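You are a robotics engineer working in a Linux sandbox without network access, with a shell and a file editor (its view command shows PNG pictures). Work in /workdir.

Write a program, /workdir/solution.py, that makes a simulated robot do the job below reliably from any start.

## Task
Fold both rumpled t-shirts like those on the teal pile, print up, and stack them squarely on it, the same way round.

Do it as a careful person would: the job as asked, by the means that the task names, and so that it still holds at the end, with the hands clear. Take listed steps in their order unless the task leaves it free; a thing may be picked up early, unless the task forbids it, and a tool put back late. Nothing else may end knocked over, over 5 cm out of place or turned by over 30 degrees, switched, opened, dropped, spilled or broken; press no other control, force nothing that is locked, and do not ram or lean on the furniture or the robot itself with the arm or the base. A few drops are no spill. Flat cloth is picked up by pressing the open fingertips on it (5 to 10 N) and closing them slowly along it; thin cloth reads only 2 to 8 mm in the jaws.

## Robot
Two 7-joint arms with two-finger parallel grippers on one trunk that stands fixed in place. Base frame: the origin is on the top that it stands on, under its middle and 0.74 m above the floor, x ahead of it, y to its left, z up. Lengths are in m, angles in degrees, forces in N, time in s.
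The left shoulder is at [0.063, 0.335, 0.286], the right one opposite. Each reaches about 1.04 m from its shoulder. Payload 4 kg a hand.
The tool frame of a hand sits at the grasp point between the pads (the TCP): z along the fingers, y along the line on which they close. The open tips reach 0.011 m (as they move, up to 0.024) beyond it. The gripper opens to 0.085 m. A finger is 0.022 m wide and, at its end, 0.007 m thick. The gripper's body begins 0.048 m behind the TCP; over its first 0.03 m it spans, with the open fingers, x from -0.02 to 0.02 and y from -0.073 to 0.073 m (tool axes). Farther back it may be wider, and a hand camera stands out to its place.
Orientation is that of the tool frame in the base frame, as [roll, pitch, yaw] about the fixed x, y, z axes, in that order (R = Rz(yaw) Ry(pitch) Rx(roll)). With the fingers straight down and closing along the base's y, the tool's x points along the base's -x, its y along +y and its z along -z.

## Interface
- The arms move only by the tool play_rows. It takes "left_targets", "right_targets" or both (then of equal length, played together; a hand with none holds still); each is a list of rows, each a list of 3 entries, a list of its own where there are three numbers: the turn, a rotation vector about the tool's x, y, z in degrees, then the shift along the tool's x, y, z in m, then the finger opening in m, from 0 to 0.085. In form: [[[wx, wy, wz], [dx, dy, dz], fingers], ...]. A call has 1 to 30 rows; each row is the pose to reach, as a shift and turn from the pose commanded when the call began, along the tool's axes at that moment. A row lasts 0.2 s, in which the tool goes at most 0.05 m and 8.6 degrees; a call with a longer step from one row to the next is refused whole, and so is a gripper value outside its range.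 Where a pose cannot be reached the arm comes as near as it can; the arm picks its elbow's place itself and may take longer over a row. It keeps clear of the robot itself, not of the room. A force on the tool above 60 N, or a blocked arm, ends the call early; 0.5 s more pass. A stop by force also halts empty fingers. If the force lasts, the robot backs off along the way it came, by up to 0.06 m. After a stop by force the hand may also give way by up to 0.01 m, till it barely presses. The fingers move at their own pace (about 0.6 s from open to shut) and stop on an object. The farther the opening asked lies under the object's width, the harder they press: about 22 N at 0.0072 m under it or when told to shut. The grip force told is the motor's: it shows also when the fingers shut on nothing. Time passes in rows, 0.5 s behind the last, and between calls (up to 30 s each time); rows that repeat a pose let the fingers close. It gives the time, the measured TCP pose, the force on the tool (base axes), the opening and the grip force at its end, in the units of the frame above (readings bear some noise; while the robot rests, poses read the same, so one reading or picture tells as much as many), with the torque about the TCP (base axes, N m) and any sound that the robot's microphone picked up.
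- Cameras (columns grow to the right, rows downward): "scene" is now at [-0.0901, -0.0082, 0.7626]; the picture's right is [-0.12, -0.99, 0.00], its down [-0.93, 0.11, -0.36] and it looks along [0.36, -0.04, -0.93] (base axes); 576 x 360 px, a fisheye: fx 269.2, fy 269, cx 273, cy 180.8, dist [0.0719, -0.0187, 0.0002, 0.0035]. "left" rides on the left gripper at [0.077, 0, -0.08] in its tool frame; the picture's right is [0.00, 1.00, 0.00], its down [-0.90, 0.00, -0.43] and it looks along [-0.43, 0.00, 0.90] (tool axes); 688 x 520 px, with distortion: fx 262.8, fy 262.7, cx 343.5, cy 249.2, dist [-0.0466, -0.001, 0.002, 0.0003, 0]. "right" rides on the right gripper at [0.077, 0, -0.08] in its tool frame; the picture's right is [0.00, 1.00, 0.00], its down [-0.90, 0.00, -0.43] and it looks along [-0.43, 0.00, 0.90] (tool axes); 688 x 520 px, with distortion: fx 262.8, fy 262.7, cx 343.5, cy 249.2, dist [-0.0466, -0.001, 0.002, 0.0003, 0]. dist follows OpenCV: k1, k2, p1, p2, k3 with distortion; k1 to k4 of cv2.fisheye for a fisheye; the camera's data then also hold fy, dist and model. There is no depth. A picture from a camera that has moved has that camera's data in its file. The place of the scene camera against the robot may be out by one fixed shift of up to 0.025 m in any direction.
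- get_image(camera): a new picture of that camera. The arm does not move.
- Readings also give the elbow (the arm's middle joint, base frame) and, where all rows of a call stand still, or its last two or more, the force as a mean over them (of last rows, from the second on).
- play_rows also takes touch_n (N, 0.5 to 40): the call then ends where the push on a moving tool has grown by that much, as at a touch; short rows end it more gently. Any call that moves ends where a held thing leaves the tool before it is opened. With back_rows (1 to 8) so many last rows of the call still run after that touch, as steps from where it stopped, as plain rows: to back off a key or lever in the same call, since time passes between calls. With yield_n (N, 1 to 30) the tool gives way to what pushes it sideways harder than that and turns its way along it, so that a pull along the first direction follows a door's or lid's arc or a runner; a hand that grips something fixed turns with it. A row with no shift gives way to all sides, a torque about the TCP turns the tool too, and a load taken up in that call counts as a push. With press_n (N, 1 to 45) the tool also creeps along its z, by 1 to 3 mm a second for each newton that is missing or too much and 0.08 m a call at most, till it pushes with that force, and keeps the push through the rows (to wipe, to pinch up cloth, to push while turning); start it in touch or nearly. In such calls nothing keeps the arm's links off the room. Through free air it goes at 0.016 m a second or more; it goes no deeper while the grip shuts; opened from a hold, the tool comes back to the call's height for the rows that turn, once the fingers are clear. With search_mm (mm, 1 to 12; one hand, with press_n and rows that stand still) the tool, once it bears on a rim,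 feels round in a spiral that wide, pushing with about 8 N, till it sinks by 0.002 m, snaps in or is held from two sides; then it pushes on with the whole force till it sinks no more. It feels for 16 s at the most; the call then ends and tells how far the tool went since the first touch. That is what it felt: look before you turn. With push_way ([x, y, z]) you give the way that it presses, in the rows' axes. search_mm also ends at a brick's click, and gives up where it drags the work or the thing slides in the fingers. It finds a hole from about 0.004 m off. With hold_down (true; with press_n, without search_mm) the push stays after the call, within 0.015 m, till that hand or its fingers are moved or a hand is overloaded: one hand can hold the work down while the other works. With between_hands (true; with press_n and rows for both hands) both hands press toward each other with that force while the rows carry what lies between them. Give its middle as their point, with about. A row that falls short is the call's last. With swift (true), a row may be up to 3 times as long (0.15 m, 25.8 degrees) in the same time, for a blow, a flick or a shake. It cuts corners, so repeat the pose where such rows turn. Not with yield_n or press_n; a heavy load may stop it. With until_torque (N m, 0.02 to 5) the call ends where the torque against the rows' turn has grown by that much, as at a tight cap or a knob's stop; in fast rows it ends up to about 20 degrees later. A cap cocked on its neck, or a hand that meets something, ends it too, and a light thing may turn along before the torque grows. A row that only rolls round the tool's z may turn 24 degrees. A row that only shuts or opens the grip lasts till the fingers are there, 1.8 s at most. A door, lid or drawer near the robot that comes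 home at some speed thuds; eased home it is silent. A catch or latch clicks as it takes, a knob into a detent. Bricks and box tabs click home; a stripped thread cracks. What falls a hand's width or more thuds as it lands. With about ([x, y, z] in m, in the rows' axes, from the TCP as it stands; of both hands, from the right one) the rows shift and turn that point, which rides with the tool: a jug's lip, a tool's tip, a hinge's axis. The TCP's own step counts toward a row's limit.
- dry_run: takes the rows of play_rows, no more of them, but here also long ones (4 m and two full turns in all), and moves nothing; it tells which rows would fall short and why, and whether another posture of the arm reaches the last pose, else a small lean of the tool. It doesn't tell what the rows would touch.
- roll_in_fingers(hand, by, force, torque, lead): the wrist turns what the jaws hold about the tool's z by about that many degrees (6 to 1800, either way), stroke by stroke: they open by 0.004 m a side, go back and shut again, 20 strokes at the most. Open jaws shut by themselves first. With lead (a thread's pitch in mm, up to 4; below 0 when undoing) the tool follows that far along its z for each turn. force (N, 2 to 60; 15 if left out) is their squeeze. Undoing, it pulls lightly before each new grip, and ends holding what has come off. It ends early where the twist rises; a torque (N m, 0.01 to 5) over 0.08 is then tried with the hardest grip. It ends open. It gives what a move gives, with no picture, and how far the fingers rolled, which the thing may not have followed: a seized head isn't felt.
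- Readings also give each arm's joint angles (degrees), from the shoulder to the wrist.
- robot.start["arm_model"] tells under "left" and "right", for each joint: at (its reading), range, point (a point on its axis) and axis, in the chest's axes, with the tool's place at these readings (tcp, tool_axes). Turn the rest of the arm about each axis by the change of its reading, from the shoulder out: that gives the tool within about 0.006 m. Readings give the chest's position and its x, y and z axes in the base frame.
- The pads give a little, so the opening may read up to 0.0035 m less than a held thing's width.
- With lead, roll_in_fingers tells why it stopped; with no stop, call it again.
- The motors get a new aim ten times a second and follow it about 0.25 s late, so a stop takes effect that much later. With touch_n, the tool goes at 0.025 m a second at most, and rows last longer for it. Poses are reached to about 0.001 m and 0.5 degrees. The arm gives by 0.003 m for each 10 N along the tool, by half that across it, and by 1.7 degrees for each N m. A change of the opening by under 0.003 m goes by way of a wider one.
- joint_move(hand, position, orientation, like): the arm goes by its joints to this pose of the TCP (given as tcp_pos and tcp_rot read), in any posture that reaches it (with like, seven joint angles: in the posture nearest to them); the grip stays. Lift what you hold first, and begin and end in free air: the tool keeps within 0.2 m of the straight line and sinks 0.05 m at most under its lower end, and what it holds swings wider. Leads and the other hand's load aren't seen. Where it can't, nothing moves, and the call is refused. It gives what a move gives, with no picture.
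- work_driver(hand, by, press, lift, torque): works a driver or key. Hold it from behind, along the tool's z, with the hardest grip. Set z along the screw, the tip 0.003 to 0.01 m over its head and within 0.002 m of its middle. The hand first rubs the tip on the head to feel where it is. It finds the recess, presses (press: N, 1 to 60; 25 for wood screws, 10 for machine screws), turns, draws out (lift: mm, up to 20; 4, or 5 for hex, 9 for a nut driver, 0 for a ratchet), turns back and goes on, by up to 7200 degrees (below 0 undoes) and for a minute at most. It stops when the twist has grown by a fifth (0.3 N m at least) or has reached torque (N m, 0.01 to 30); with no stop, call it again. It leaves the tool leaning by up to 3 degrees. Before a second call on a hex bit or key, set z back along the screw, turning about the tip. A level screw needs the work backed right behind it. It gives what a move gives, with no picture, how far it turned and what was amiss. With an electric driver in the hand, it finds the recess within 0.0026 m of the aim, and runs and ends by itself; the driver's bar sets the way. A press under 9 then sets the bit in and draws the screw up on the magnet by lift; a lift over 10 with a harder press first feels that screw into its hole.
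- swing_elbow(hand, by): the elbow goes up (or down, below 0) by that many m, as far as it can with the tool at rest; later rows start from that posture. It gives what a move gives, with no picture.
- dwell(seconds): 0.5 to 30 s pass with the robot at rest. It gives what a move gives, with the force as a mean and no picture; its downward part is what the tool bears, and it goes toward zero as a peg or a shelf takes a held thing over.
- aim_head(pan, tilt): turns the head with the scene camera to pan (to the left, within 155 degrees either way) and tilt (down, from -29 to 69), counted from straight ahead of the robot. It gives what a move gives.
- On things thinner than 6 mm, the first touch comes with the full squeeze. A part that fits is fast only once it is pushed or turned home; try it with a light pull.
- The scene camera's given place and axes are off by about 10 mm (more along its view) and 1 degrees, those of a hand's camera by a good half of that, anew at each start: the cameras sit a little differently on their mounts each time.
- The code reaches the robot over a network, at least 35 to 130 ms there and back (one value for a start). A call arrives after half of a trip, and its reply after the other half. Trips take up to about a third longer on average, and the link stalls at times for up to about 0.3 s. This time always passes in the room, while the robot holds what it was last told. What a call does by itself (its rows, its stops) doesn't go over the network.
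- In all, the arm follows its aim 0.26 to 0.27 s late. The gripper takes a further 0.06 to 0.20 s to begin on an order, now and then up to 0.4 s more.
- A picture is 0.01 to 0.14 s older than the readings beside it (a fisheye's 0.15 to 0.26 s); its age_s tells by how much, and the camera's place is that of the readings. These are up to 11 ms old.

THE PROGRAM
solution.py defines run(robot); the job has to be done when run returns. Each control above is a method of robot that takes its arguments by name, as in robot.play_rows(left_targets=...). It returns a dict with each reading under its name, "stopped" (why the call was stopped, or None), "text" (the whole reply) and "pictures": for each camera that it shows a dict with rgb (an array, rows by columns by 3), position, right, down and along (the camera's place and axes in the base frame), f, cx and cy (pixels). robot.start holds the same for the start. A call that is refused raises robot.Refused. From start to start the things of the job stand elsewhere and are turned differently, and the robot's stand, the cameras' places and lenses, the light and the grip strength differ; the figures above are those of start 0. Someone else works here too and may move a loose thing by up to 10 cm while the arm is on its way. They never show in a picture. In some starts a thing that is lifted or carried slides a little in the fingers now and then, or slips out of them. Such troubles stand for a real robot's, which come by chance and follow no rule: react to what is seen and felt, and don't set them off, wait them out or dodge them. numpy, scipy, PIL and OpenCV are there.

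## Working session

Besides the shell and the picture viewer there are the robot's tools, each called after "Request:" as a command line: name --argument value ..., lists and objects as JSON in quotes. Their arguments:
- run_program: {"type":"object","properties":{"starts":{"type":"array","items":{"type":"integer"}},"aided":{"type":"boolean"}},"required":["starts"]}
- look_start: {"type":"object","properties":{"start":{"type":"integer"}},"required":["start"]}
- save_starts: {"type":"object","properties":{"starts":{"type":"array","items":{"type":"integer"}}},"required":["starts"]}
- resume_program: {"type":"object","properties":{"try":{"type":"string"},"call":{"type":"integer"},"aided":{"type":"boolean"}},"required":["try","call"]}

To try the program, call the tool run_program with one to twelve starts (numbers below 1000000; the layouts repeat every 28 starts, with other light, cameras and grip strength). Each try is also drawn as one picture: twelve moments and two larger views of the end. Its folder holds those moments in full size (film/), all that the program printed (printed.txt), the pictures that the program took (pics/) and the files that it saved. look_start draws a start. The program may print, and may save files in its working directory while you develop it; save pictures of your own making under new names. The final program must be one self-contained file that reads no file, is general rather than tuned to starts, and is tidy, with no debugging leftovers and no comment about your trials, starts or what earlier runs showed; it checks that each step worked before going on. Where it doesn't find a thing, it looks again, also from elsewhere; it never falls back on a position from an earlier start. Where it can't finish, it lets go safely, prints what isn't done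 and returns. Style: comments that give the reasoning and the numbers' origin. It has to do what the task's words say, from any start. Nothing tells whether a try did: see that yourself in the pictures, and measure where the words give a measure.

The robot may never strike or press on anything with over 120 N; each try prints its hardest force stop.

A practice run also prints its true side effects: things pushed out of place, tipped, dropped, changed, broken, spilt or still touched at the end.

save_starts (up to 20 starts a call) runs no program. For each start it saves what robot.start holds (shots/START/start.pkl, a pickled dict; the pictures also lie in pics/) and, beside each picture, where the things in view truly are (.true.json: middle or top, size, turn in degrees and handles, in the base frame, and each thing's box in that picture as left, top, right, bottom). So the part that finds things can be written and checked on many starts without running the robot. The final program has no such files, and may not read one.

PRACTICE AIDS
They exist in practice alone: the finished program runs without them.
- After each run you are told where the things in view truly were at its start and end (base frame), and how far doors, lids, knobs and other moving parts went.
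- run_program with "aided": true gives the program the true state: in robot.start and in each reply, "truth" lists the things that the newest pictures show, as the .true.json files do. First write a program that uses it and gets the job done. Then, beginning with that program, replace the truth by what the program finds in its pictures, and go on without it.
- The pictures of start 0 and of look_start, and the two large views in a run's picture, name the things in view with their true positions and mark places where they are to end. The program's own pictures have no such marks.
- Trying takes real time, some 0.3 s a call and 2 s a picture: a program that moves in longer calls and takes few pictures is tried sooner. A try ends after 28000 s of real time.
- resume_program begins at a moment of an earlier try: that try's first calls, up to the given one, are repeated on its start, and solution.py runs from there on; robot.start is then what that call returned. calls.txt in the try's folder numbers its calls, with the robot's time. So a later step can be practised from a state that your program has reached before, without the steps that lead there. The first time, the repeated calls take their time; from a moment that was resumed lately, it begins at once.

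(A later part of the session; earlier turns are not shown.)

```bash
cd /workdir && cat src/c_job.py
```

```text
# --------------------------------------------------------------------------- the job

PINCH_GAP = 0.04                # gathers a ridge of 2 cm, deep enough to hold
PINCH_PRESS = 7.0               # the middle of the 5 to 10 N that the cloth wants
HOVER = 0.055                   # over the highest rumple
EMPTY = 0.0008                  # jaws that read less hold no cloth, or too little
HANG_HEIGHT = 0.45              # a shirt of 0.4 hangs free from here
HEM_TO_EDGE = 0.05              # leaves room between the hands and the wall
LOOK_HEIGHT = 0.42              # a hand camera takes in a whole shirt from here
PACKET_THICKNESS = 0.022        # a folded shirt, as those of the pile
EDGE_ROLL = 4.0                 # puts the outer fingertip 3 mm lower than the inner
HALF_SPOT = 0.06
HALF_OVER = 0.0
HALF_TURN = 15.0
CARRY_SPOT = 0.06
CARRY_SHORT = 0.01


@dataclass
class Spot:
    """Where to pinch, and the direction from the inner finger to the outer one."""
    point: np.ndarray
    outward: float
    roll: float = 0.0


@dataclass
class Shirt:
    """A shirt as one picture shows it."""
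    view: View
    mask: np.ndarray

    @property
    def print(self):
        return self.view.print & self.mask


def edge_spot(mask, start, outward, roll=0.0):
    """A pinch with the outer finger just on the cloth's edge."""
    return Spot(edge_along(mask, start, outward) - PINCH_GAP / 2 * unit(outward), outward, roll)


def fold_arc(poses, hands, targets, height, turn=0.0):
    """Stations that turn the held edge over to the targets.

    A half circle about the crease would keep the cloth taut and drag it; a fifth lower
    leaves it slack.
    """
    end = altered(poses, hands, xy=targets, z=height, roll=0, yaw=poses[list(hands), YAW] + turn)
    radius = np.linalg.norm((end - poses)[:, :Z], axis=1) / 2
    stations = []
    for angle in np.linspace(0, np.pi, 9 + int(radius.max() / 0.03))[1:]:
        station = poses + (end - poses) * (1 - np.cos(angle)) / 2
        station[:, Z] += 0.8 * radius * np.sin(angle)
        stations.append(station)
    return stations


def abreast(poses, centre, height, span, heading=0.0):
    """Both hands side by side, a span apart, facing the heading."""
    return altered(poses, xy=centre + np.outer(SIDES, unit(heading + 90)) * span / 2,
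                   z=height, yaw=180 + heading, roll=0)


def span_of(poses):
    return np.linalg.norm(poses[LEFT, :Z] - poses[RIGHT, :Z])


class Job:
    def __init__(self, robot):
        self.robot, self.room = robot, Room()
        self.arms = Arms(robot, self.room)
        self.mounts = np.zeros((2, 6))
        self.model = None       # the pile's size before anything was put on it
        self.holding = []
        self.stacked = 0

    # ---- looking

    def view(self, hand, height=CLOTH_HEIGHT):
        picture = self.robot.get_image(camera=HANDS[hand])["pictures"][HANDS[hand]]
        return View(picture, self.mounts[hand], height, self.room.far_edge if self.model else np.inf)

    @staticmethod
    def look_pose(point, height=LOOK_HEIGHT):
        """A pose that has the point in the middle of the picture's free part.

        That part looks straight down at a lean of 7; the camera is 0.07 ahead of the tips.
        Nearer to the robot than 0.24 the wrist cannot bend enough, so the hand leans.
        """
        x = max(point[0] - 0.05, 0.24)
        lean = 7 - np.degrees(np.arctan2(x + 0.07 - point[0], height + 0.1))
        return np.array([x, point[1], height, 180, 5 * round(lean / 5), 0, 0.085])

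    def work_centre(self):
        """The middle of the free place, left of the pile, where shirts are laid out."""
        pile = self.room.pile
        return np.array([self.room.far_edge - HEM_TO_EDGE - SHIRT_LENGTH / 2,
                         pile.centre[1] + pile.width / 2 + HALF_BODY + 0.055])

    def rest_pose(self):
        """The left camera over the work place and the right one over the pile."""
        return np.array([self.look_pose(self.work_centre()), self.look_pose(self.room.pile.centre, 0.27)])

    def survey(self):
        """Find the pile and the table's far edge, and calibrate the cameras on the pile."""
        arms, room = self.arms, self.room
        start = np.array([[0.36, y, 0.4, 180, 10, 0, 0.085] for y in (0.1, -0.35)])
        # Draw back before turning, or the cameras would swing into the wall.
        arms.play([altered(arms.pose, xy=start[:, :Z]), start])
        for shift in ([0, 0], [-0.1, 0], [0, -0.15], [0, 0.15]):
            arms.travel(altered(start, xy=start[:, :Z] + shift))
            views = [self.view(hand, 0.04) for hand in (LEFT, RIGHT)]
            found = folded_shirts(views[RIGHT]) or folded_shirts(views[LEFT])
            if found:
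                break
        else:
            raise Stuck("the pile was not found")
        room.pile, room.pile_top = found[0][1], 0.04
        room.far_edge = self.far_edge(views[LEFT].picture) - 0.01      # not calibrated yet
        self.calibrate(views)
        room.far_edge = self.far_edge(views[LEFT].picture)
        self.look_at_pile()
        self.model = room.pile

    def far_edge(self, picture):
        table = ndi.binary_opening(View(picture, self.mounts[LEFT], 0).table, iterations=2)
        ahead = np.abs(MAP[0, :, 1] - picture["position"][1]) < 0.15
        return np.median(np.where(table, MAP[..., 0], 0)[:, ahead].max(0))

    def calibrate(self, views):
        """Find how the hand cameras sit on their mounts, and the pile's height.

        The pile's flower is seen from several sides and heights; the mounts are right
        when all lines of sight meet. That takes errors of about 9 mm down to 2.
        """
        arms, room = self.arms, self.room
        sightings = list(enumerate(views))
        aside = np.array([0.33, min(room.pile.centre[1] - 0.35, -0.5), 0.3, 180, 0, 0, 0.085])
        for offset, height, yaw, lean in (((0, 0.1), 0.3, 265, -10), ((-0.07, 0.08), 0.16, 180, 0),
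                                          ((-0.02, 0.02), 0.3, 110, 20)):
            try:
                arms.travel(np.array([[*(room.pile.centre + offset), height, yaw, lean, 0, 0.085], aside]))
                sightings.append((LEFT, self.view(LEFT, 0.04)))
            except Setback:
                continue
        arms.travel(self.rest_pose())
        sightings.append((RIGHT, self.view(RIGHT, 0.04)))

        rays = []
        for hand, view in sightings:
            flower = view.flower_near(room.pile.centre, 0.08)
            if flower is not None and sample(depth_map(view.seen), flower) > 0.02:
                position, axes = camera_pose(view.picture, self.mounts[hand])
                rays.append((hand, view.picture, ([*flower, view.height] - position) @ axes))
        spread = np.array([0.004] * 3 + [0.008] * 3)    # the mounts' stated play, per axis

        def misses(values):
            mounts, flower = values[:12].reshape(2, 6), values[12:]
            errors = [(mounts / spread).ravel(), [(flower[2] - 0.04) / 0.006]]
            for hand, picture, ray in rays:
                position, axes = camera_pose(picture, mounts[hand])
                sight = axes @ ray
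                hit = position + sight * (flower[2] - position[2]) / sight[2]
                errors.append((hit - flower)[:2] / 0.0006)      # a third of a pixel
            return np.concatenate(errors)

        result = least_squares(misses, [0] * 12 + [*room.pile.centre, 0.04], x_scale=0.01)
        if np.abs(result.fun).max() < 5:        # else the pile moved meanwhile
            self.mounts, room.pile_top = result.x[:12].reshape(2, 6), result.x[14]

    def look_at_pile(self):
        """Find the pile anew, as it is loose; returns how ragged its outline is."""
        room = self.room
        for shift in ([0, 0], [-0.06, -0.06], [0.03, -0.1]):
            poses = self.rest_pose()
            poses[RIGHT, :Z] += shift
            self.arms.travel(poses)
            # The outline is that of the top shirt's rounded side, half its thickness down.
            found = [pair for pair in folded_shirts(self.view(RIGHT, room.pile_top - PACKET_THICKNESS / 2))
                     if np.linalg.norm(pair[1].centre - room.pile.centre) < 0.15]
            if found:
                ragged, room.pile = found[0]
                return ragged
        raise Setback("the pile does not show a folded shirt")

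    def look_at_shirt(self, places):
        """The first loose shirt seen from over one of the places, in full view."""
        for place in places:
            for _ in range(3):
                hand = LEFT if place[1] > self.room.pile.centre[1] + 0.1 else RIGHT
                poses = self.rest_pose()
                poses[hand] = self.look_pose(place)
                if hand == LEFT and place[1] < poses[RIGHT, Y] + 0.22:
                    poses[RIGHT, Y] = place[1] - 0.22
                self.arms.travel(poses)
                view = self.view(hand)
                found = blobs(view.cloth & ~self.hidden_by_pile(view), SHIRT_AREA)
                if not found:
                    break
                shirt = Shirt(view, min(found, key=lambda blob: np.linalg.norm(middle(blob) - place)))
                cut = depth_map(view.seen)[shirt.mask].min() < 2 * CELL
                centre = (MAP[shirt.mask].min(0) + MAP[shirt.mask].max(0)) / 2
                if not cut or np.linalg.norm(centre - place) < 0.02:
                    return shirt
                place = centre
            else:
                return shirt
        raise Stuck("no loose shirt was found")

    def hidden_by_pile(self, view):
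        """The cells that the pile covers in a view of the table top."""
        camera = view.picture["position"]
        covered = [self.room.pile.outside(MAP + (camera[:2] - MAP) * height / camera[2]) < 0.02
                   for height in np.linspace(0, self.room.pile_top, 3)]
        return np.any(covered, 0)

    # ---- taking hold and letting go

    def take(self, shirt, choices, route):
        """Pinch the shirt at the first of the choices from which the route can be run.

        A choice maps hands to spots; route gives the stations that follow the pinch.
        Returns the choice taken.
        """
        for group in choices:
            plans = [(self.plan_pinch(spots, yaws, route), spots) for spots in group
                     for yaws in itertools.product((90, 270), repeat=len(spots))]
            plans = [pair for pair in plans if pair[0] and pair[0].fits]
            if plans:
                break
        else:
            raise Setback("the cloth is out of reach")
        plan, spots = min(plans, key=lambda pair: pair[0].cost)
        hands = list(spots)
        down = next(poses for poses in plan.path if poses[hands, Z].max() < 1e-6)
        self.arms.travel(altered(down, hands, z=HOVER))
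        self.check_unmoved(shirt, hands[0])
        self.pinch(down, hands)
        for _ in range(2):
            missed = [hand for hand in hands if self.arms.width(hand) < EMPTY]
            if missed:      # try again, a little farther into the cloth
                for hand in missed:
                    down[hand, :Z] -= 0.008 * unit(spots[hand].outward)
                lifted = altered(self.arms.pose, missed, z=0.025)
                self.arms.play([lifted, altered(lifted, missed, gap=PINCH_GAP)], missed)
                self.pinch(down, missed)
        self.holding = hands
        self.check_hold()
        return spots

    def plan_pinch(self, spots, near_yaws, route):
        """The plan for pinching with each hand turned one of the two possible ways."""
        down = self.rest_pose()
        down[:, Y], down[:, Z] = (0.36, -0.42), 0.25    # where an idle hand waits
        down[:, X] = 0.4
        for (hand, spot), near_yaw in zip(spots.items(), near_yaws):
            # The fingers close along yaw + 90; a positive roll lowers the one at yaw - 90.
            yaw = near_yaw + (spot.outward + 90 - near_yaw + 90) % 180 - 90
            roll = spot.roll * unit(spot.outward) @ unit(yaw - 90)
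            down[hand] = [*spot.point, 0, yaw, 0, roll, PINCH_GAP]
            if abs(yaw - 180 - bearing(spot.point - SHOULDERS[hand, :2])) > 150:
                return None
        stations = [altered(down, spots, z=HOVER), down, *route(down, spots)]
        plan = plan_leans(stations, self.room, keep_first=False)
        plan.cost += np.sum(((down[:, YAW] - 180) / 50) ** 2)       # far from the joint's stops
        return plan

    def check_unmoved(self, shirt, hand):
        """Make sure from close by that nobody has moved the shirt since it was seen."""
        view = self.view(hand)
        depth = depth_map(shirt.mask)
        close = np.linalg.norm(MAP - self.arms.pose[hand, :Z], axis=-1) < 0.1
        close &= shirt.view.seen & ~self.hidden_by_pile(view)
        # Rumples seen at a slant shift the outline by up to 2 cm.
        if area(close & ((view.table & (depth > 0.015)) | (view.teal & (depth < -0.02)))) > 0.0006:
            raise Setback("the shirt has moved")

    def pinch(self, down, hands):
        """Press the open fingertips on the cloth and close them slowly along it."""
        # A leaning or rolled fingertip touches with its corner, that much earlier.
        corner = (0.011 * np.abs(np.sin(np.radians(down[hands, LEAN])))
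                  + PINCH_GAP / 2 * np.abs(np.sin(np.radians(down[hands, ROLL]))))
        self.arms.play([altered(down, hands, z=corner + 0.003)], hands, shift=0.025)
        here = self.arms.pose.copy()
        # Rows that only close the grip would each wait for the fingers, so these also
        # turn the hand by a trifle: two rows to build up the push, five to close.
        closing = [altered(here, hands, gap=PINCH_GAP * (1 - row / 5), yaw=here[hands, YAW] + 0.6 * row)
                   for row in range(1, 6)]
        shut = [altered(here, hands, gap=0, yaw=here[hands, YAW] + turn) for turn in (1.5, 0)]
        self.arms.play([here, here, *closing, *shut], hands, press_n=PINCH_PRESS)

    def check_hold(self):
        if any(self.arms.width(hand) < EMPTY / 4 for hand in self.holding):
            raise Setback("a hand holds no cloth")

    def carry(self, stations):
        self.arms.follow(stations)
        self.check_hold()

    def let_go(self):
        """Open the fingers a little, so that they do not drag the cloth, and lift them."""
        hands, self.holding = self.holding, []
        opened = altered(self.arms.pose, hands, gap=PINCH_GAP)
        self.arms.play([opened, opened, altered(opened, hands, z=opened[hands, Z] + 0.05)], hands)

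    def stretch(self, limit):
        """Move the hands apart until the edge between them is taut."""
        poses = self.arms.pose.copy()
        across = (poses[LEFT, :Z] - poses[RIGHT, :Z]) / span_of(poses)
        wide = altered(poses, xy=poses[:, :Z] + np.outer(SIDES, across) * (limit - span_of(poses)) / 2)
        # A pinch holds about 6 N; the stop comes late enough to add 1 N to this.
        self.arms.play([wide], shift=0.005, touch_n=1.5)
        self.check_hold()
        return span_of(self.arms.pose) - 0.006

    def put_down(self):
        """After a setback, lay what the hands still hold on the work place."""
        arms = self.arms
        held = [hand for hand in self.holding if arms.width(hand) >= EMPTY / 4]
        if held and arms.pose[held, Z].max() > 0.15:
            centre, span = self.work_centre(), max(span_of(arms.pose), 0.2)
            high = abreast(arms.pose, centre + [0.1, 0], HANG_HEIGHT + 0.05, span)
            try:
                arms.follow([altered(arms.pose, z=HANG_HEIGHT + 0.05), high,
                             abreast(high, centre + [0.1, 0], 0.3, span),
                             abreast(high, centre - [0.12, 0], 0.04, span)])
            except Setback:
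                pass
        elif held:
            arms.follow([altered(arms.pose, held, z=np.minimum(arms.pose[held, Z], 0.04))])
        if self.holding:
            self.let_go()

    # ---- opening a shirt

    def lift_route(self, poses, start):
        """Stations that take a pinched shirt up and hang it over the start point."""
        centre, span = poses[:, :Z].mean(0), max(span_of(poses) - 0.02, 0.17)
        stations = [altered(poses, z=0.08)]
        if centre[1] < self.room.pile.centre[1] + 0.1:
            # From beyond the pile, pass between it and the head pole.
            lane = (self.room.pile.centre[0] - self.room.pile.length / 2) / 2 + 0.06
            across = np.outer(SIDES, [0, span / 2])
            stations += [altered(poses, xy=[lane, min(centre[1] + 0.1, -0.3)] + across, z=0.3),
                         altered(poses, xy=[lane, -0.25] + across, z=HANG_HEIGHT + 0.02),
                         abreast(poses, np.array([lane + 0.03, start[1]]), HANG_HEIGHT + 0.02, span)]
        else:
            stations.append(abreast(poses, (centre + start) / 2, 0.33, span))
        return stations + [abreast(poses, start, HANG_HEIGHT, span)]

    def open_up(self, shirt, collar_way):
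        """Hang the shirt from two corners of its collar end and lay it down hem first.

        It is laid toward the robot, so that the print goes down and the hem lies open
        at the far side.
        """
        centre = middle(shirt.mask)
        chest = centre + 0.08 * unit(collar_way)
        if area(shirt.print) > 0.0003:
            chest = middle(shirt.print)
        # Shoulders and sleeves are within 0.22 of the print. The wider apart and the
        # nearer to the collar end two corners are, the more surely the rest falls open.
        corners = [corner for corner in hull_corners(shirt.mask) if np.linalg.norm(corner - chest) < 0.22]
        up = unit(bearing(chest - centre))
        pairs = sorted(itertools.combinations(corners, 2),
                       key=lambda pair: -np.linalg.norm(pair[0] - pair[1]) - 0.6 * np.mean(pair, 0) @ up)
        choices = []
        for pair in pairs[:4]:
            left, right = sorted((inside_corner(shirt.mask, corner) for corner in pair), key=lambda p: -p[1])
            outward = bearing(left - right)
            # A hand can only lean across its closing line, as a long reach needs.
            choices += [[{LEFT: Spot(left, outward + turn), RIGHT: Spot(right, outward + 180)} for turn in turns]
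                        for turns in ([0], [90, 60, 120])]
        work = self.work_centre()
        start = work + [0.16, 0.01]
        self.take(shirt, choices, lambda poses, _: self.lift_route(poses, start))
        self.carry(self.lift_route(self.arms.pose, start))
        span = self.stretch(0.36)
        # The last 0.07 of the way drag the hem, which rolls out corners tucked under it.
        self.carry([abreast(self.arms.pose, work + [ahead, 0.01], height, span)
                    for ahead, height in ((0.17, 0.38), (0.09, 0.27), (-0.16, 0.045), (-0.19, 0.015))])
        self.let_go()

    def spread(self, shirt):
        """Hang the shirt from its two far corners and lay it down collar first."""
        points = MAP[shirt.mask]
        left, right = (inside_corner(shirt.mask, points[(points @ unit(38 * side)).argmax()]) for side in SIDES)
        outward = bearing(left - right)
        work = self.work_centre()
        start = work - [0.13, 0]
        self.take(shirt, [[{LEFT: Spot(left, outward), RIGHT: Spot(right, outward + 180)}]],
                  lambda poses, _: self.lift_route(poses, start))
        self.carry(self.lift_route(self.arms.pose, start))
        span = self.stretch(0.32)
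        self.carry([abreast(self.arms.pose, work + [ahead, 0], height, span)
                    for ahead, height in ((-0.21, 0.41), (-0.2, 0.35), (-0.07, 0.245), (0.135, 0.036), (0.184, 0.011))])
        self.let_go()

    # ---- folding

    def fold_side(self, shirt, frame, side, crease):
        """Turn in what stands out beyond the crease on one side: sleeve and hem corner."""
        local = frame.to_local(MAP[shirt.mask]) * [1, side]
        outward = frame.heading + 90 * side
        upper = local[local[:, 0] < 0]
        sleeve = upper[upper[:, 1] > upper[:, 1].max() - 0.025, 0].mean()
        spots = [edge_spot(shirt.mask, frame.to_table([along, 0]), outward)
                 for along in (np.clip(sleeve, -0.12, -0.04), 0.178)]

        def route(poses, spots):
            local = frame.to_local(np.array([spot.point for spot in spots.values()]))
            local[:, 1] = 2 * side * (crease - 0.004) - local[:, 1]
            return fold_arc(poses, spots, frame.to_table(local), 0.016)

        spots = self.take(shirt, [[dict(enumerate(order)) for order in (spots, spots[::-1])]], route)
        self.carry(route(self.arms.pose, spots))
        self.let_go()

    def fold_half(self, shirt, frame):
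        """Turn the collar end over onto the hem, which brings the print on top."""
        # The hands are turned a little with the slope of the shoulders, and back on the way.
        spots = {hand: edge_spot(shirt.mask, frame.to_table([-0.16, side * (HALF_SPOT - 0.003)]),
                                 frame.heading + 180 - side * HALF_TURN, EDGE_ROLL)
                 for hand, side in enumerate(SIDES)}

        def route(poses, spots):
            local = frame.to_local(np.array([spot.point for spot in spots.values()]))
            return fold_arc(poses, spots, frame.to_table(local * [-1, 1] + [HALF_OVER, 0]), 0.018, SIDES * HALF_TURN)

        self.take(shirt, [[spots]], route)
        self.carry(route(self.arms.pose, spots))
        self.let_go()

    def stack(self, shirt, packet):
        """Hang the folded shirt from its collar end and lay it on the pile, crease first."""
        room, pile = self.room, self.room.pile
        spots = {hand: edge_spot(shirt.mask, packet.to_table([0, side * CARRY_SPOT]), packet.heading, EDGE_ROLL)
                 for hand, side in enumerate(SIDES)}
        held = packet.to_local(np.array([spot.point for spot in spots.values()]))
        hang = held[:, 0].mean() + packet.length / 2
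        top = room.pile_top

        def route(poses, _):
            def station(frame, back, height):
                return altered(poses, xy=frame.to_table(held - [back, 0]), z=height, roll=0,
                               yaw=poses[:, YAW] + wrap(frame.heading - packet.heading))

            clear = top + hang + 0.04
            stations = [station(packet, 0.03, 0.08), station(packet, 0.6 * hang, 0.85 * hang),
                        station(packet, hang, clear), station(pile, hang + CARRY_SHORT, clear)]
            return stations + [station(pile, hang * (1 - part) + CARRY_SHORT, top + 0.012 + (hang - 0.015) * (1 - part**1.5))
                               for part in np.linspace(0, 1, 9)]

        self.take(shirt, [[spots]], route)
        self.carry(route(self.arms.pose, spots))
        self.let_go()
        room.pile_top += PACKET_THICKNESS

    # ---- one shirt from rumpled to stacked

    def next_step(self, shirt, stage):
        """Do what the shirt's look calls for; returns the stage that should then be reached."""
        work, crease = self.work_centre(), self.model.width / 2
        if stage == "rumpled":
            self.open_up(shirt, 0)
            return "open"
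        if stage == "open":
            self.spread(shirt)
            return "flat"
        if stage == "folded":
            guess = Frame(middle(shirt.mask), 0, self.model.length, self.model.width)
            packet, _ = fit_frame(shirt.mask, guess, rectangle, sized=True)
            self.look_at_pile()
            self.stack(shirt, packet)
            return "stacked"
        halves = {"flat": (HALF_BODY, HALF_BODY), "one side": (HALF_BODY, crease), "strip": (crease, crease)}[stage]
        frame, depths = fit_frame(shirt.mask, Frame(work, 0), lambda _: shirt_outline(halves))
        if stage == "flat":
            if area(shirt.print) > 0.0003 or np.abs(depths).reshape(4, -1).mean(1).max() > 0.015:
                self.open_up(shirt, 180)
                return "open"
            self.fold_side(shirt, frame, -1, crease)
            return "one side"
        if stage == "one side":
            self.fold_side(shirt, frame, 1, crease)
            return "strip"
        self.fold_half(shirt, frame)
        return "folded"

    def do_shirt(self, stage="rumpled"):
        work = self.work_centre()
        elsewhere = [np.array(place) for place in ((0.18, -0.55), (0.18, 0.15), (0.45, -0.6), (0.2, -0.2))]
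        places = [work, *elsewhere]
        for _ in range(12):
            try:
                shirt = self.look_at_shirt(places)
                stage = self.next_step(shirt, stage)
                if stage == "stacked":
                    self.stacked += 1
                    return
            except Setback as setback:
                print(f"Setback: {setback}.")
                if self.holding and stage in ("open", "folded"):
                    stage = "rumpled"
                self.put_down()
        raise Stuck("a shirt would not lie right")


def run(robot):
    job = Job(robot)
    try:
        job.survey()
        for _ in range(2):
            job.do_shirt()
        job.look_at_pile()
    except (Stuck, Setback, robot.Refused) as reason:
        print(f"Not done: {2 - job.stacked} of 2 shirts are not on the pile, because {reason}.")
        job.put_down()
```

```bash
cd /workdir && cat dev/mk.sh dev/foot.py dev/tab.py dev/exp.py; ls runs/014_start2 runs/014_start5 runs/014_start9
```

```text
cat src/a_arms.py src/b_see.py src/c_job.py > src/main.py
cat src/main.py dev/foot.py dev/tab.py dev/exp.py > solution.py


# ===================== development only =====================
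import time, pickle, traceback
_T0=time.time()
def _log(*a):
    with open('log.txt','a') as f: print(*a,file=f)

class _Spy:
    def __init__(s,r): s.r=r; s.start=r.start; s.Refused=r.Refused; s.n=0; s.t=0
    def __getattr__(s,name):
        f=getattr(s.r,name)
        def g(**k):
            s.n+=1; r=f(**k); s.t=r.get('t',s.t)
            if name=='get_image': return r
            if name=='dry_run': _log(f' #{s.n} dry',r['text'][:200].replace('\n',' | ')); return r
            o=f" #{s.n} t={r['t']} real={time.time()-_T0:.0f} "+' '.join(f'{a}={v}' for a,v in k.items() if 'targets' not in a)
            for h in HANDS:
                if h+'_targets' in k or name!='play_rows':
                    o+=f" |{h[0]}{len(k.get(h+'_targets',[]))} {np.round(r[h+'_tcp_pos'],3).tolist()} F{r[h+'_wrist_force']} w={r[h+'_gripper_width']*1000:.1f} g={r[h+'_finger_force']:.0f} j{np.round(r[h+'_joint angles']).astype(int).tolist()}".replace(', ',' ')
            for l in r['text'].split('\n'):
                if not any(l.startswith(k) for k in ('t:','left_','right_','chest','head','left joints','right joints')): o+='\n     !! '+l[:220]
            _log(o); return r
        return g
_S={'n':0,'img':None,'name':None}
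def _pt(p): return (int(round((MAP[0,-1,1]-p[1])/CELL)),int(round((MAP[-1,0,0]-p[0])/CELL)))
def _save(view,name):
    _S['n']+=1; _S['img']=np.ascontiguousarray(view.rgb[::-1,::-1,::-1]); _S['name']=f"v{_S['n']:02d}_{name}.png"; cv2.imwrite(_S['name'],_S['img'])
def _scene(job,name):
    _S['n']+=1; cv2.imwrite(f"s{_S['n']:02d}_{name}.jpg",job.robot.get_image(camera='scene')['pictures']['scene']['rgb'][:,:,::-1])
class _Done(Exception): pass
_Job=Job
class Job(_Job):
    steps=0; stage=''
    def view(s,*a,**k): s.lastview=_Job.view(s,*a,**k); return s.lastview
    def survey(s):
        if DEV.get('state'):
            st=DEV['state']; s.mounts=np.array(st[0]); s.room.far_edge,s.room.pile_top=st[1:3]; s.room.pile=Frame(np.array(st[3][:2]),*st[3][2:]); s.model=Frame(np.array(st[4][:2]),*st[4][2:]); s.stacked=st[5]; return
        _Job.survey(s); _log('SURVEY',s.room,np.round(s.mounts,4).tolist())
    def state(s):
        f=lambda p:[round(float(v),4) for v in (*p.centre,p.heading,p.length,p.width)]
        return [np.round(s.mounts,5).tolist(),round(float(s.room.far_edge),4),round(float(s.room.pile_top),4),f(s.room.pile),f(s.model),s.stacked]
    def look_at_pile(s,*a,**k):
        keep=_S['img'],_S['name']
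        try: r=_Job.look_at_pile(s,*a,**k); _log('PILE',s.room.pile,r); return r
        finally: _save(s.lastview,'pile'); _S['img'],_S['name']=keep
    def next_step(s,shirt,stage):
        s.stage=stage; _save(shirt.view,stage.replace(' ','')); _log(f"STEP {stage} {_S['name']} call={s.robot.n} t={s.robot.t} area={area(shirt.mask):.3f} print={area(shirt.print):.4f} STATE={s.state()}")
        s.steps+=1
        if s.steps>DEV.get('steps',99) or DEV.get('stop')==(s.stacked,stage): raise _Done()
        return _Job.next_step(s,shirt,stage)
    def pinch(s,down,hands):
        for h in hands:
            d=unit(down[h,YAW]+90)*down[h,GAP]/2; e=unit(down[h,YAW])*0.011
            for k in (1,-1): cv2.line(_S['img'],_pt(down[h,:2]+k*d+e),_pt(down[h,:2]+k*d-e),(0,0,255) if h else (0,255,255),1)
        cv2.imwrite(_S['name'],_S['img']); _Job.pinch(s,down,hands)
        _log('PINCH',s.stage,np.round(down[hands][:,[0,1,3,4,5]],3).tolist(),'w',[round(1000*s.arms.width(h),1) for h in hands])
    def stretch(s,*a):
        r=_Job.stretch(s,*a); _log('SPAN',round(r,3))
        if DEV.get('scene'): _scene(s,'hang')
        return r
    def let_go(s,*a,**k):
        if DEV.get('scene') and s.stage in ('strip','folded'): _scene(s,'letgo')
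        return _Job.let_go(s,*a,**k)
    def do_shirt(s,*a,**k):
        st=DEV.pop('stage',None)
        if s.stacked>=2: return
        return _Job.do_shirt(s,st) if st else _Job.do_shirt(s,*a,**k)
_fit=fit_frame
def fit_frame(mask,guess,outline,sized=False):
    f,d=_fit(mask,guess,outline,sized); _log('FIT',np.round([*f.centre,f.heading,f.length,f.width],3).tolist(),'mean',np.round(1000*d.reshape(4,-1).mean(1),1).tolist(),'abs',np.round(1000*abs(d).reshape(4,-1).mean(1),1).tolist()); return f,d
_run=run
def run(robot):
    global print
    import builtins
    real=builtins.print
    def print(*a,**k):
        if 'file' in k: return real(*a,**k)
        _log('PRINT',*a); real(*a)
    setup(robot)
    try: _run(_Spy(robot))
    except _Done: pass
    except Exception: _log(traceback.format_exc()); raise
TAB={0: ([0.5435, -0.0008, 0.3209, 0.5506, -0.4736, 0.2619], [(0.0, 0.218, 0.154), (0.0, 0.155, -0.59)]), 1: ([0.3754, 0.0214, 0.2733, 0.5479, -0.4991, 0.2627], [(-4.3, 0.234, 0.151), (1.4, 0.213, -0.562)]), 2: ([0.5421, 0.0373, 0.3207, 0.4895, -0.5345, 0.3283], [(18.6, 0.246, 0.122), (7.3, 0.145, -0.534)]), 3: ([0.5425, 0.0319, 0.3125, 0.4742, -0.5234, 0.3434], [(6.1, 0.197, 0.192), (21.5, 0.186, -0.525)]), 4: ([0.5431, 0.0188, 0.3211, 0.4403, -0.4458, 0.3153], [(8.4, 0.214, 0.194), (23.9, 0.212, -0.519)]), 5: ([0.4473, 0.1069, 0.2817, 0.5037, -0.2788, 0.2775], [(14.3, 0.172, 0.197), (20.9, 0.147, -0.52)]), 6: ([0.5421, -0.0381, 0.2854, 0.4091, -0.358, 0.2749], [(19.4, 0.245, 0.189), (18.4, 0.243, -0.555)]), 7: ([0.3687, 0.0751, 0.3388, 0.5608, -0.4026, 0.244], [(10.0, 0.232, 0.163), (1.2, 0.197, -0.535)]), 8: ([0.5416, 0.0427, 0.2932, 0.5286, -0.4767, 0.2764], [(-1.0, 0.248, 0.141), (24.5, 0.207, -0.59)]), 9: ([0.3739, -0.0436, 0.2813, 0.4009, -0.4822, 0.3236], [(14.7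, 0.143, 0.201), (-6.1, 0.124, -0.584)]), 10: ([0.5417, -0.0431, 0.3471, 0.4112, -0.4021, 0.3119], [(24.1, 0.181, 0.19), (23.0, 0.216, -0.547)]), 11: ([0.5431, -0.014, 0.2902, 0.4715, -0.4436, 0.2779], [(6.4, 0.244, 0.131), (25.4, 0.188, -0.581)]), 12: ([0.5425, 0.0302, 0.3012, 0.4231, -0.4628, 0.3342], [(7.3, 0.26, 0.193), (26.3, 0.241, -0.545)]), 13: ([0.5427, 0.0226, 0.2893, 0.4682, -0.5291, 0.2441], [(9.3, 0.227, 0.201), (18.1, 0.201, -0.51)]), 14: ([0.3752, 0.0288, 0.2778, 0.5092, -0.5112, 0.2522], [(12.4, 0.229, 0.203), (19.0, 0.158, -0.559)]), 15: ([0.5426, -0.0356, 0.2996, 0.5189, -0.4553, 0.2703], [(38.5, 0.208, 0.198), (17.1, 0.198, -0.513)]), 16: ([0.5404, 0.0568, 0.3139, 0.4533, -0.5162, 0.2679], [(-4.8, 0.202, 0.123), (8.5, 0.148, -0.538)]), 17: ([0.543, 0.0213, 0.3368, 0.5326, -0.472, 0.2696], [(38.7, 0.244, 0.206), (-3.4, 0.249, -0.577)]), 18: ([0.5428, -0.0149, 0.3305, 0.4094, -0.4751, 0.2761], [(19.3, 0.247, 0.168), (1.1, 0.163, -0.587)]), 19: ([0.4578, 0.0436, 0.2649, 0.4068, -0.477, 0.3337], [(35.3, 0.193, 0.213), (12.8, 0.156, -0.511)]), 20: ([0.3759, -0.0152, 0.2584, 0.4188, -0.4524, 0.3292], [(18.4, 0.242, 0.206), (4.1, 0.217, -0.566)]), 21: ([0.4579, 0.0407, 0.2616, 0.4185, -0.3471, 0.2966], [(16.0, 0.243, 0.21), (23.5, 0.161, -0.544)]), 22: ([0.3762, -0.0064, 0.2519, 0.448, -0.5108, 0.316], [(23.3, 0.228, 0.166), (-1.2, 0.241, -0.592)]), 23: ([0.3764, 0.0061, 0.2761, 0.4299, -0.4163, 0.2861], [(15.6, 0.213, 0.174), (-7.9, 0.219, -0.564)]), 24: ([0.5408, 0.0532, 0.3114, 0.4202, -0.4654, 0.2753], [(28.8, 0.187, 0.213), (10.4, 0.184, -0.611)]), 25: ([0.376, 0.013, 0.2642, 0.3997, -0.3681, 0.3267], [(11.0, 0.252, 0.209), (25.9, 0.179, -0.592)]), 26: ([0.4404, 0.1322, 0.2787, 0.5016, -0.3076, 0.2481], [(31.0, 0.228, 0.173), (6.0, 0.146, -0.528)]), 27: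 ([0.3761, 0.0104, 0.2487, 0.3912, -0.4524, 0.3262], [(18.7, 0.204, 0.193), (10.2, 0.224, -0.562)])}
def which(robot):
    v=np.array(robot.start['left_tcp_pos']+robot.start['right_tcp_pos'])
    return min(TAB,key=lambda i:np.abs(v-TAB[i][0]).max())
def tf(i,k,p):
    th,x,y=TAB[i][1][k]; _,x0,y0=TAB[0][1][k]; t=np.radians(th)
    R=np.array([[np.cos(t),-np.sin(t)],[np.sin(t),np.cos(t)]])
    return R@(np.array(p)-[x0,y0])+[x,y]
DEV={'steps':9,'stop':(1,'flat'),'scene':True}
def setup(robot):
    i=which(robot); g=globals()
    g['EDGE_ROLL']=4.0 if i%2==0 else 0.0
    _log('start',i,'roll',EDGE_ROLL)
runs/014_start2:
calls.txt
film
film.png
log.txt
pics
printed.txt
s03_hang.jpg
s05_hang.jpg
s09_letgo.jpg
s12_letgo.jpg
s14_hang.jpg
s16_hang.jpg
solution.py
v01_pile.png
v02_rumpled.png
v04_open.png
v06_flat.png
v07_oneside.png
v08_strip.png
v10_folded.png
v11_pile.png
v13_rumpled.png
v15_open.png
v17_flat.png

runs/014_start5:
calls.txt
film
film.png
log.txt
pics
printed.txt
s09_hang.jpg
s11_hang.jpg
s13_hang.jpg
solution.py
v01_pile.png
v02_rumpled.png
v03_rumpled.png
v04_rumpled.png
v05_rumpled.png
v06_rumpled.png
v07_rumpled.png
v08_rumpled.png
v10_open.png
v12_flat.png
v14_open.png

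runs/014_start9:
calls.txt
film
film.png
log.txt
pics
printed.txt
s03_hang.jpg
s05_hang.jpg
s07_hang.jpg
s09_hang.jpg
s11_hang.jpg
s13_hang.jpg
s17_letgo.jpg
solution.py
v01_pile.png
v02_rumpled.png
v04_open.png
v06_flat.png
v08_open.png
v10_flat.png
v12_open.png
v14_flat.png
v15_oneside.png
v16_strip.png
v18_strip.png
```

```bash
cd /workdir && cat > dev/sheet.py <<'E'
import sys,glob,cv2,numpy as np,os
# usage: sheet.py out cols pattern...   (v pictures are cropped to the work area unless FULL=1)
out,cols=sys.argv[1],int(sys.argv[2])
fs=[f for p in sys.argv[3:] for f in sorted(glob.glob(p))]
ims=[]
W,H=int(os.environ.get('W',420)),int(os.environ.get('H',380))
for f in fs:
    im=cv2.imread(f); b=os.path.basename(f)
    if b.startswith('v'):
        if os.environ.get('FULL'): pass
        elif 'pile' in b: im=im[20:220,250:471]
        else: im=im[20:380,20:418]
    s=min(W/im.shape[1],H/im.shape[0]); im=cv2.resize(im,None,fx=s,fy=s,interpolation=cv2.INTER_CUBIC)
    c=np.zeros((H,W,3),'u1'); c[:im.shape[0],:im.shape[1]]=im[:H,:W]
    cv2.putText(c,f.split('/')[-2].replace('start','')+' '+b[:-4],(3,14),0,0.5,(255,255,255),1)
    ims.append(c)
while len(ims)%cols: ims.append(np.zeros((H,W,3),'u1'))
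cv2.imwrite(out,np.vstack([np.hstack(ims[i:i+cols]) for i in range(0,len(ims),cols)]))
E
python3 dev/sheet.py /tmp/a.png 4 'runs/014_start2/v*.png'; W=576 H=360 python3 dev/sheet.py /tmp/b.png 3 'runs/014_start2/s*.jpg'; grep -v '^ #' runs/014_start2/log.txt | cut -c1-170
```

```text
start 2 roll 4.0
FIT [0.438, -0.202, 1.843, 0.183, 0.171] mean [-0.4000000059604645, -0.10000000149011612, -0.0, -0.20000000298023224] abs [2.200000047683716, 1.600000023841858, 1.2000000
FIT [0.441, -0.198, 0.282, 0.187, 0.17] mean [0.0, -0.10000000149011612, 0.800000011920929, 0.0] abs [2.4000000953674316, 1.600000023841858, 2.4000000953674316, 1.5]
PILE Frame(centre=array([ 0.44088672, -0.19776961]), heading=np.float64(0.28194982978153005), length=np.float64(0.18715069482449925), width=np.float64(0.16964600524457835
SURVEY Room(far_edge=np.float64(0.63), pile=Frame(centre=array([ 0.44088672, -0.19776961]), heading=np.float64(0.28194982978153005), length=np.float64(0.18715069482449925
STEP rumpled v02_rumpled.png call=15 t=26.7 area=0.060 print=0.0015 STATE=[[[0.0031, -0.001, -0.00212, 0.00487, 0.00324, -0.00416], [-0.0007, -0.00148, 0.00098, 0.00195, 
PINCH rumpled [[0.272, 0.252, 212.347, -10.0, 0.0], [0.386, 0.072, 212.347, 0.0, 0.0]] w [6.4, 4.2]
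     !! stopped in row 6 (left hand): the force on the tool changed by as much as was asked; the commanded pose now lies on the row's line, as far along as the tool got
SPAN 0.219
STEP open v04_open.png call=26 t=48.9 area=0.082 print=0.0001 STATE=[[[0.0031, -0.001, -0.00212, 0.00487, 0.00324, -0.00416], [-0.0007, -0.00148, 0.00098, 0.00195, 0.0020
PINCH open [[0.416, 0.224, 189.224, 0.0, 0.0], [0.454, -0.01, 189.224, 0.0, 0.0]] w [5.8, 2.9]
     !! stopped in row 4 (left hand): the force on the tool changed by as much as was asked; the commanded pose now lies on the row's line, as far along as the tool got
SPAN 0.226
STEP flat v06_flat.png call=37 t=71.6 area=0.110 print=0.0000 STATE=[[[0.0031, -0.001, -0.00212, 0.00487, 0.00324, -0.00416], [-0.0007, -0.00148, 0.00098, 0.00195, 0.0020
FIT [0.387, 0.084, -0.232, 0.0, 0.0] mean [-1.2000000476837158, -4.599999904632568, -5.300000190734863, -9.899999618530273] abs [1.399999976158142, 4.599999904632568, 5.5
PINCH flat [[0.564, -0.026, 179.768, 15.0, 0.0], [0.31, -0.064, 179.768, 0.0, 0.0]] w [4.4, 6.0]
STEP one side v07_oneside.png call=45 t=88.7 area=0.079 print=0.0000 STATE=[[[0.0031, -0.001, -0.00212, 0.00487, 0.00324, -0.00416], [-0.0007, -0.00148, 0.00098, 0.00195,
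FIT [0.391, 0.076, -4.817, 0.0, 0.0] mean [-3.200000047683716, -1.399999976158142, -20.299999237060547, -11.199999809265137] abs [3.799999952316284, 1.399999976158142, 20
PINCH one side [[0.318, 0.232, 175.183, 0.0, 0.0], [0.578, 0.179, 175.183, 20.0, 0.0]] w [7.7, 4.0]
STEP strip v08_strip.png call=53 t=104.8 area=0.047 print=0.0000 STATE=[[[0.0031, -0.001, -0.00212, 0.00487, 0.00324, -0.00416], [-0.0007, -0.00148, 0.00098, 0.00195, 0.0
FIT [0.398, 0.066, -3.118, 0.0, 0.0] mean [-6.900000095367432, -0.699999988079071, -44.400001525878906, -7.699999809265137] abs [7.0, 1.5, 44.400001525878906, 7.699999809
PINCH strip [[0.234, 0.134, 251.882, 5.0, 4.0], [0.255, 0.022, 101.882, -5.0, -4.0]] w [5.1, 3.8]
STEP folded v10_folded.png call=62 t=123.6 area=0.025 print=0.0066 STATE=[[[0.0031, -0.001, -0.00212, 0.00487, 0.00324, -0.00416], [-0.0007, -0.00148, 0.00098, 0.00195, 0
FIT [0.498, 0.074, -0.561, 0.195, 0.133] mean [-2.4000000953674316, -0.0, 0.20000000298023224, -0.20000000298023224] abs [5.099999904632568, 0.30000001192092896, 1.299999
FIT [0.494, 0.067, 0.219, 0.181, 0.135] mean [0.6000000238418579, -0.10000000149011612, -0.5, -0.10000000149011612] abs [4.599999904632568, 0.20000000298023224, 1.3999999
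FIT [0.441, -0.198, 0.092, 0.187, 0.17] mean [-0.0, -0.30000001192092896, 0.8999999761581421, 0.10000000149011612] abs [2.4000000953674316, 1.399999976158142, 2.599999904
PILE Frame(centre=array([ 0.44077816, -0.19770183]), heading=np.float64(0.09163272360264148), length=np.float64(0.18740645821762103), width=np.float64(0.16954417486222248
PINCH folded [[0.544, 0.133, 269.439, -5.0, -4.0], [0.542, 0.013, 89.439, 0.0, 4.0]] w [4.8, 4.4]
STEP rumpled v13_rumpled.png call=74 t=147.6 area=0.064 print=0.0002 STATE=[[[0.0031, -0.001, -0.00212, 0.00487, 0.00324, -0.00416], [-0.0007, -0.00148, 0.00098, 0.00195,
PINCH rumpled [[0.236, -0.4, 245.937, -10.0, 0.0], [0.262, -0.65, 185.937, 0.0, 0.0]] w [4.4, 3.3]
     !! stopped in row 6 (left hand): the force on the tool changed by as much as was asked; the commanded pose now lies on the row's line, as far along as the tool got
SPAN 0.263
STEP open v15_open.png call=86 t=179.6 area=0.073 print=0.0000 STATE=[[[0.0031, -0.001, -0.00212, 0.00487, 0.00324, -0.00416], [-0.0007, -0.00148, 0.00098, 0.00195, 0.002
PINCH open [[0.406, 0.222, 182.675, 0.0, 0.0], [0.416, 0.008, 182.675, 0.0, 0.0]] w [4.2, 4.0]
     !! stopped in row 7 (right hand): the force on the tool changed by as much as was asked; the commanded pose now lies on the row's line, as far along as the tool got
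SPAN 0.234
STEP flat v17_flat.png call=97 t=203.3 area=0.113 print=0.0000 STATE=[[[0.0031, -0.001, -0.00212, 0.00487, 0.00324, -0.00416], [-0.0007, -0.00148, 0.00098, 0.00195, 0.002
```

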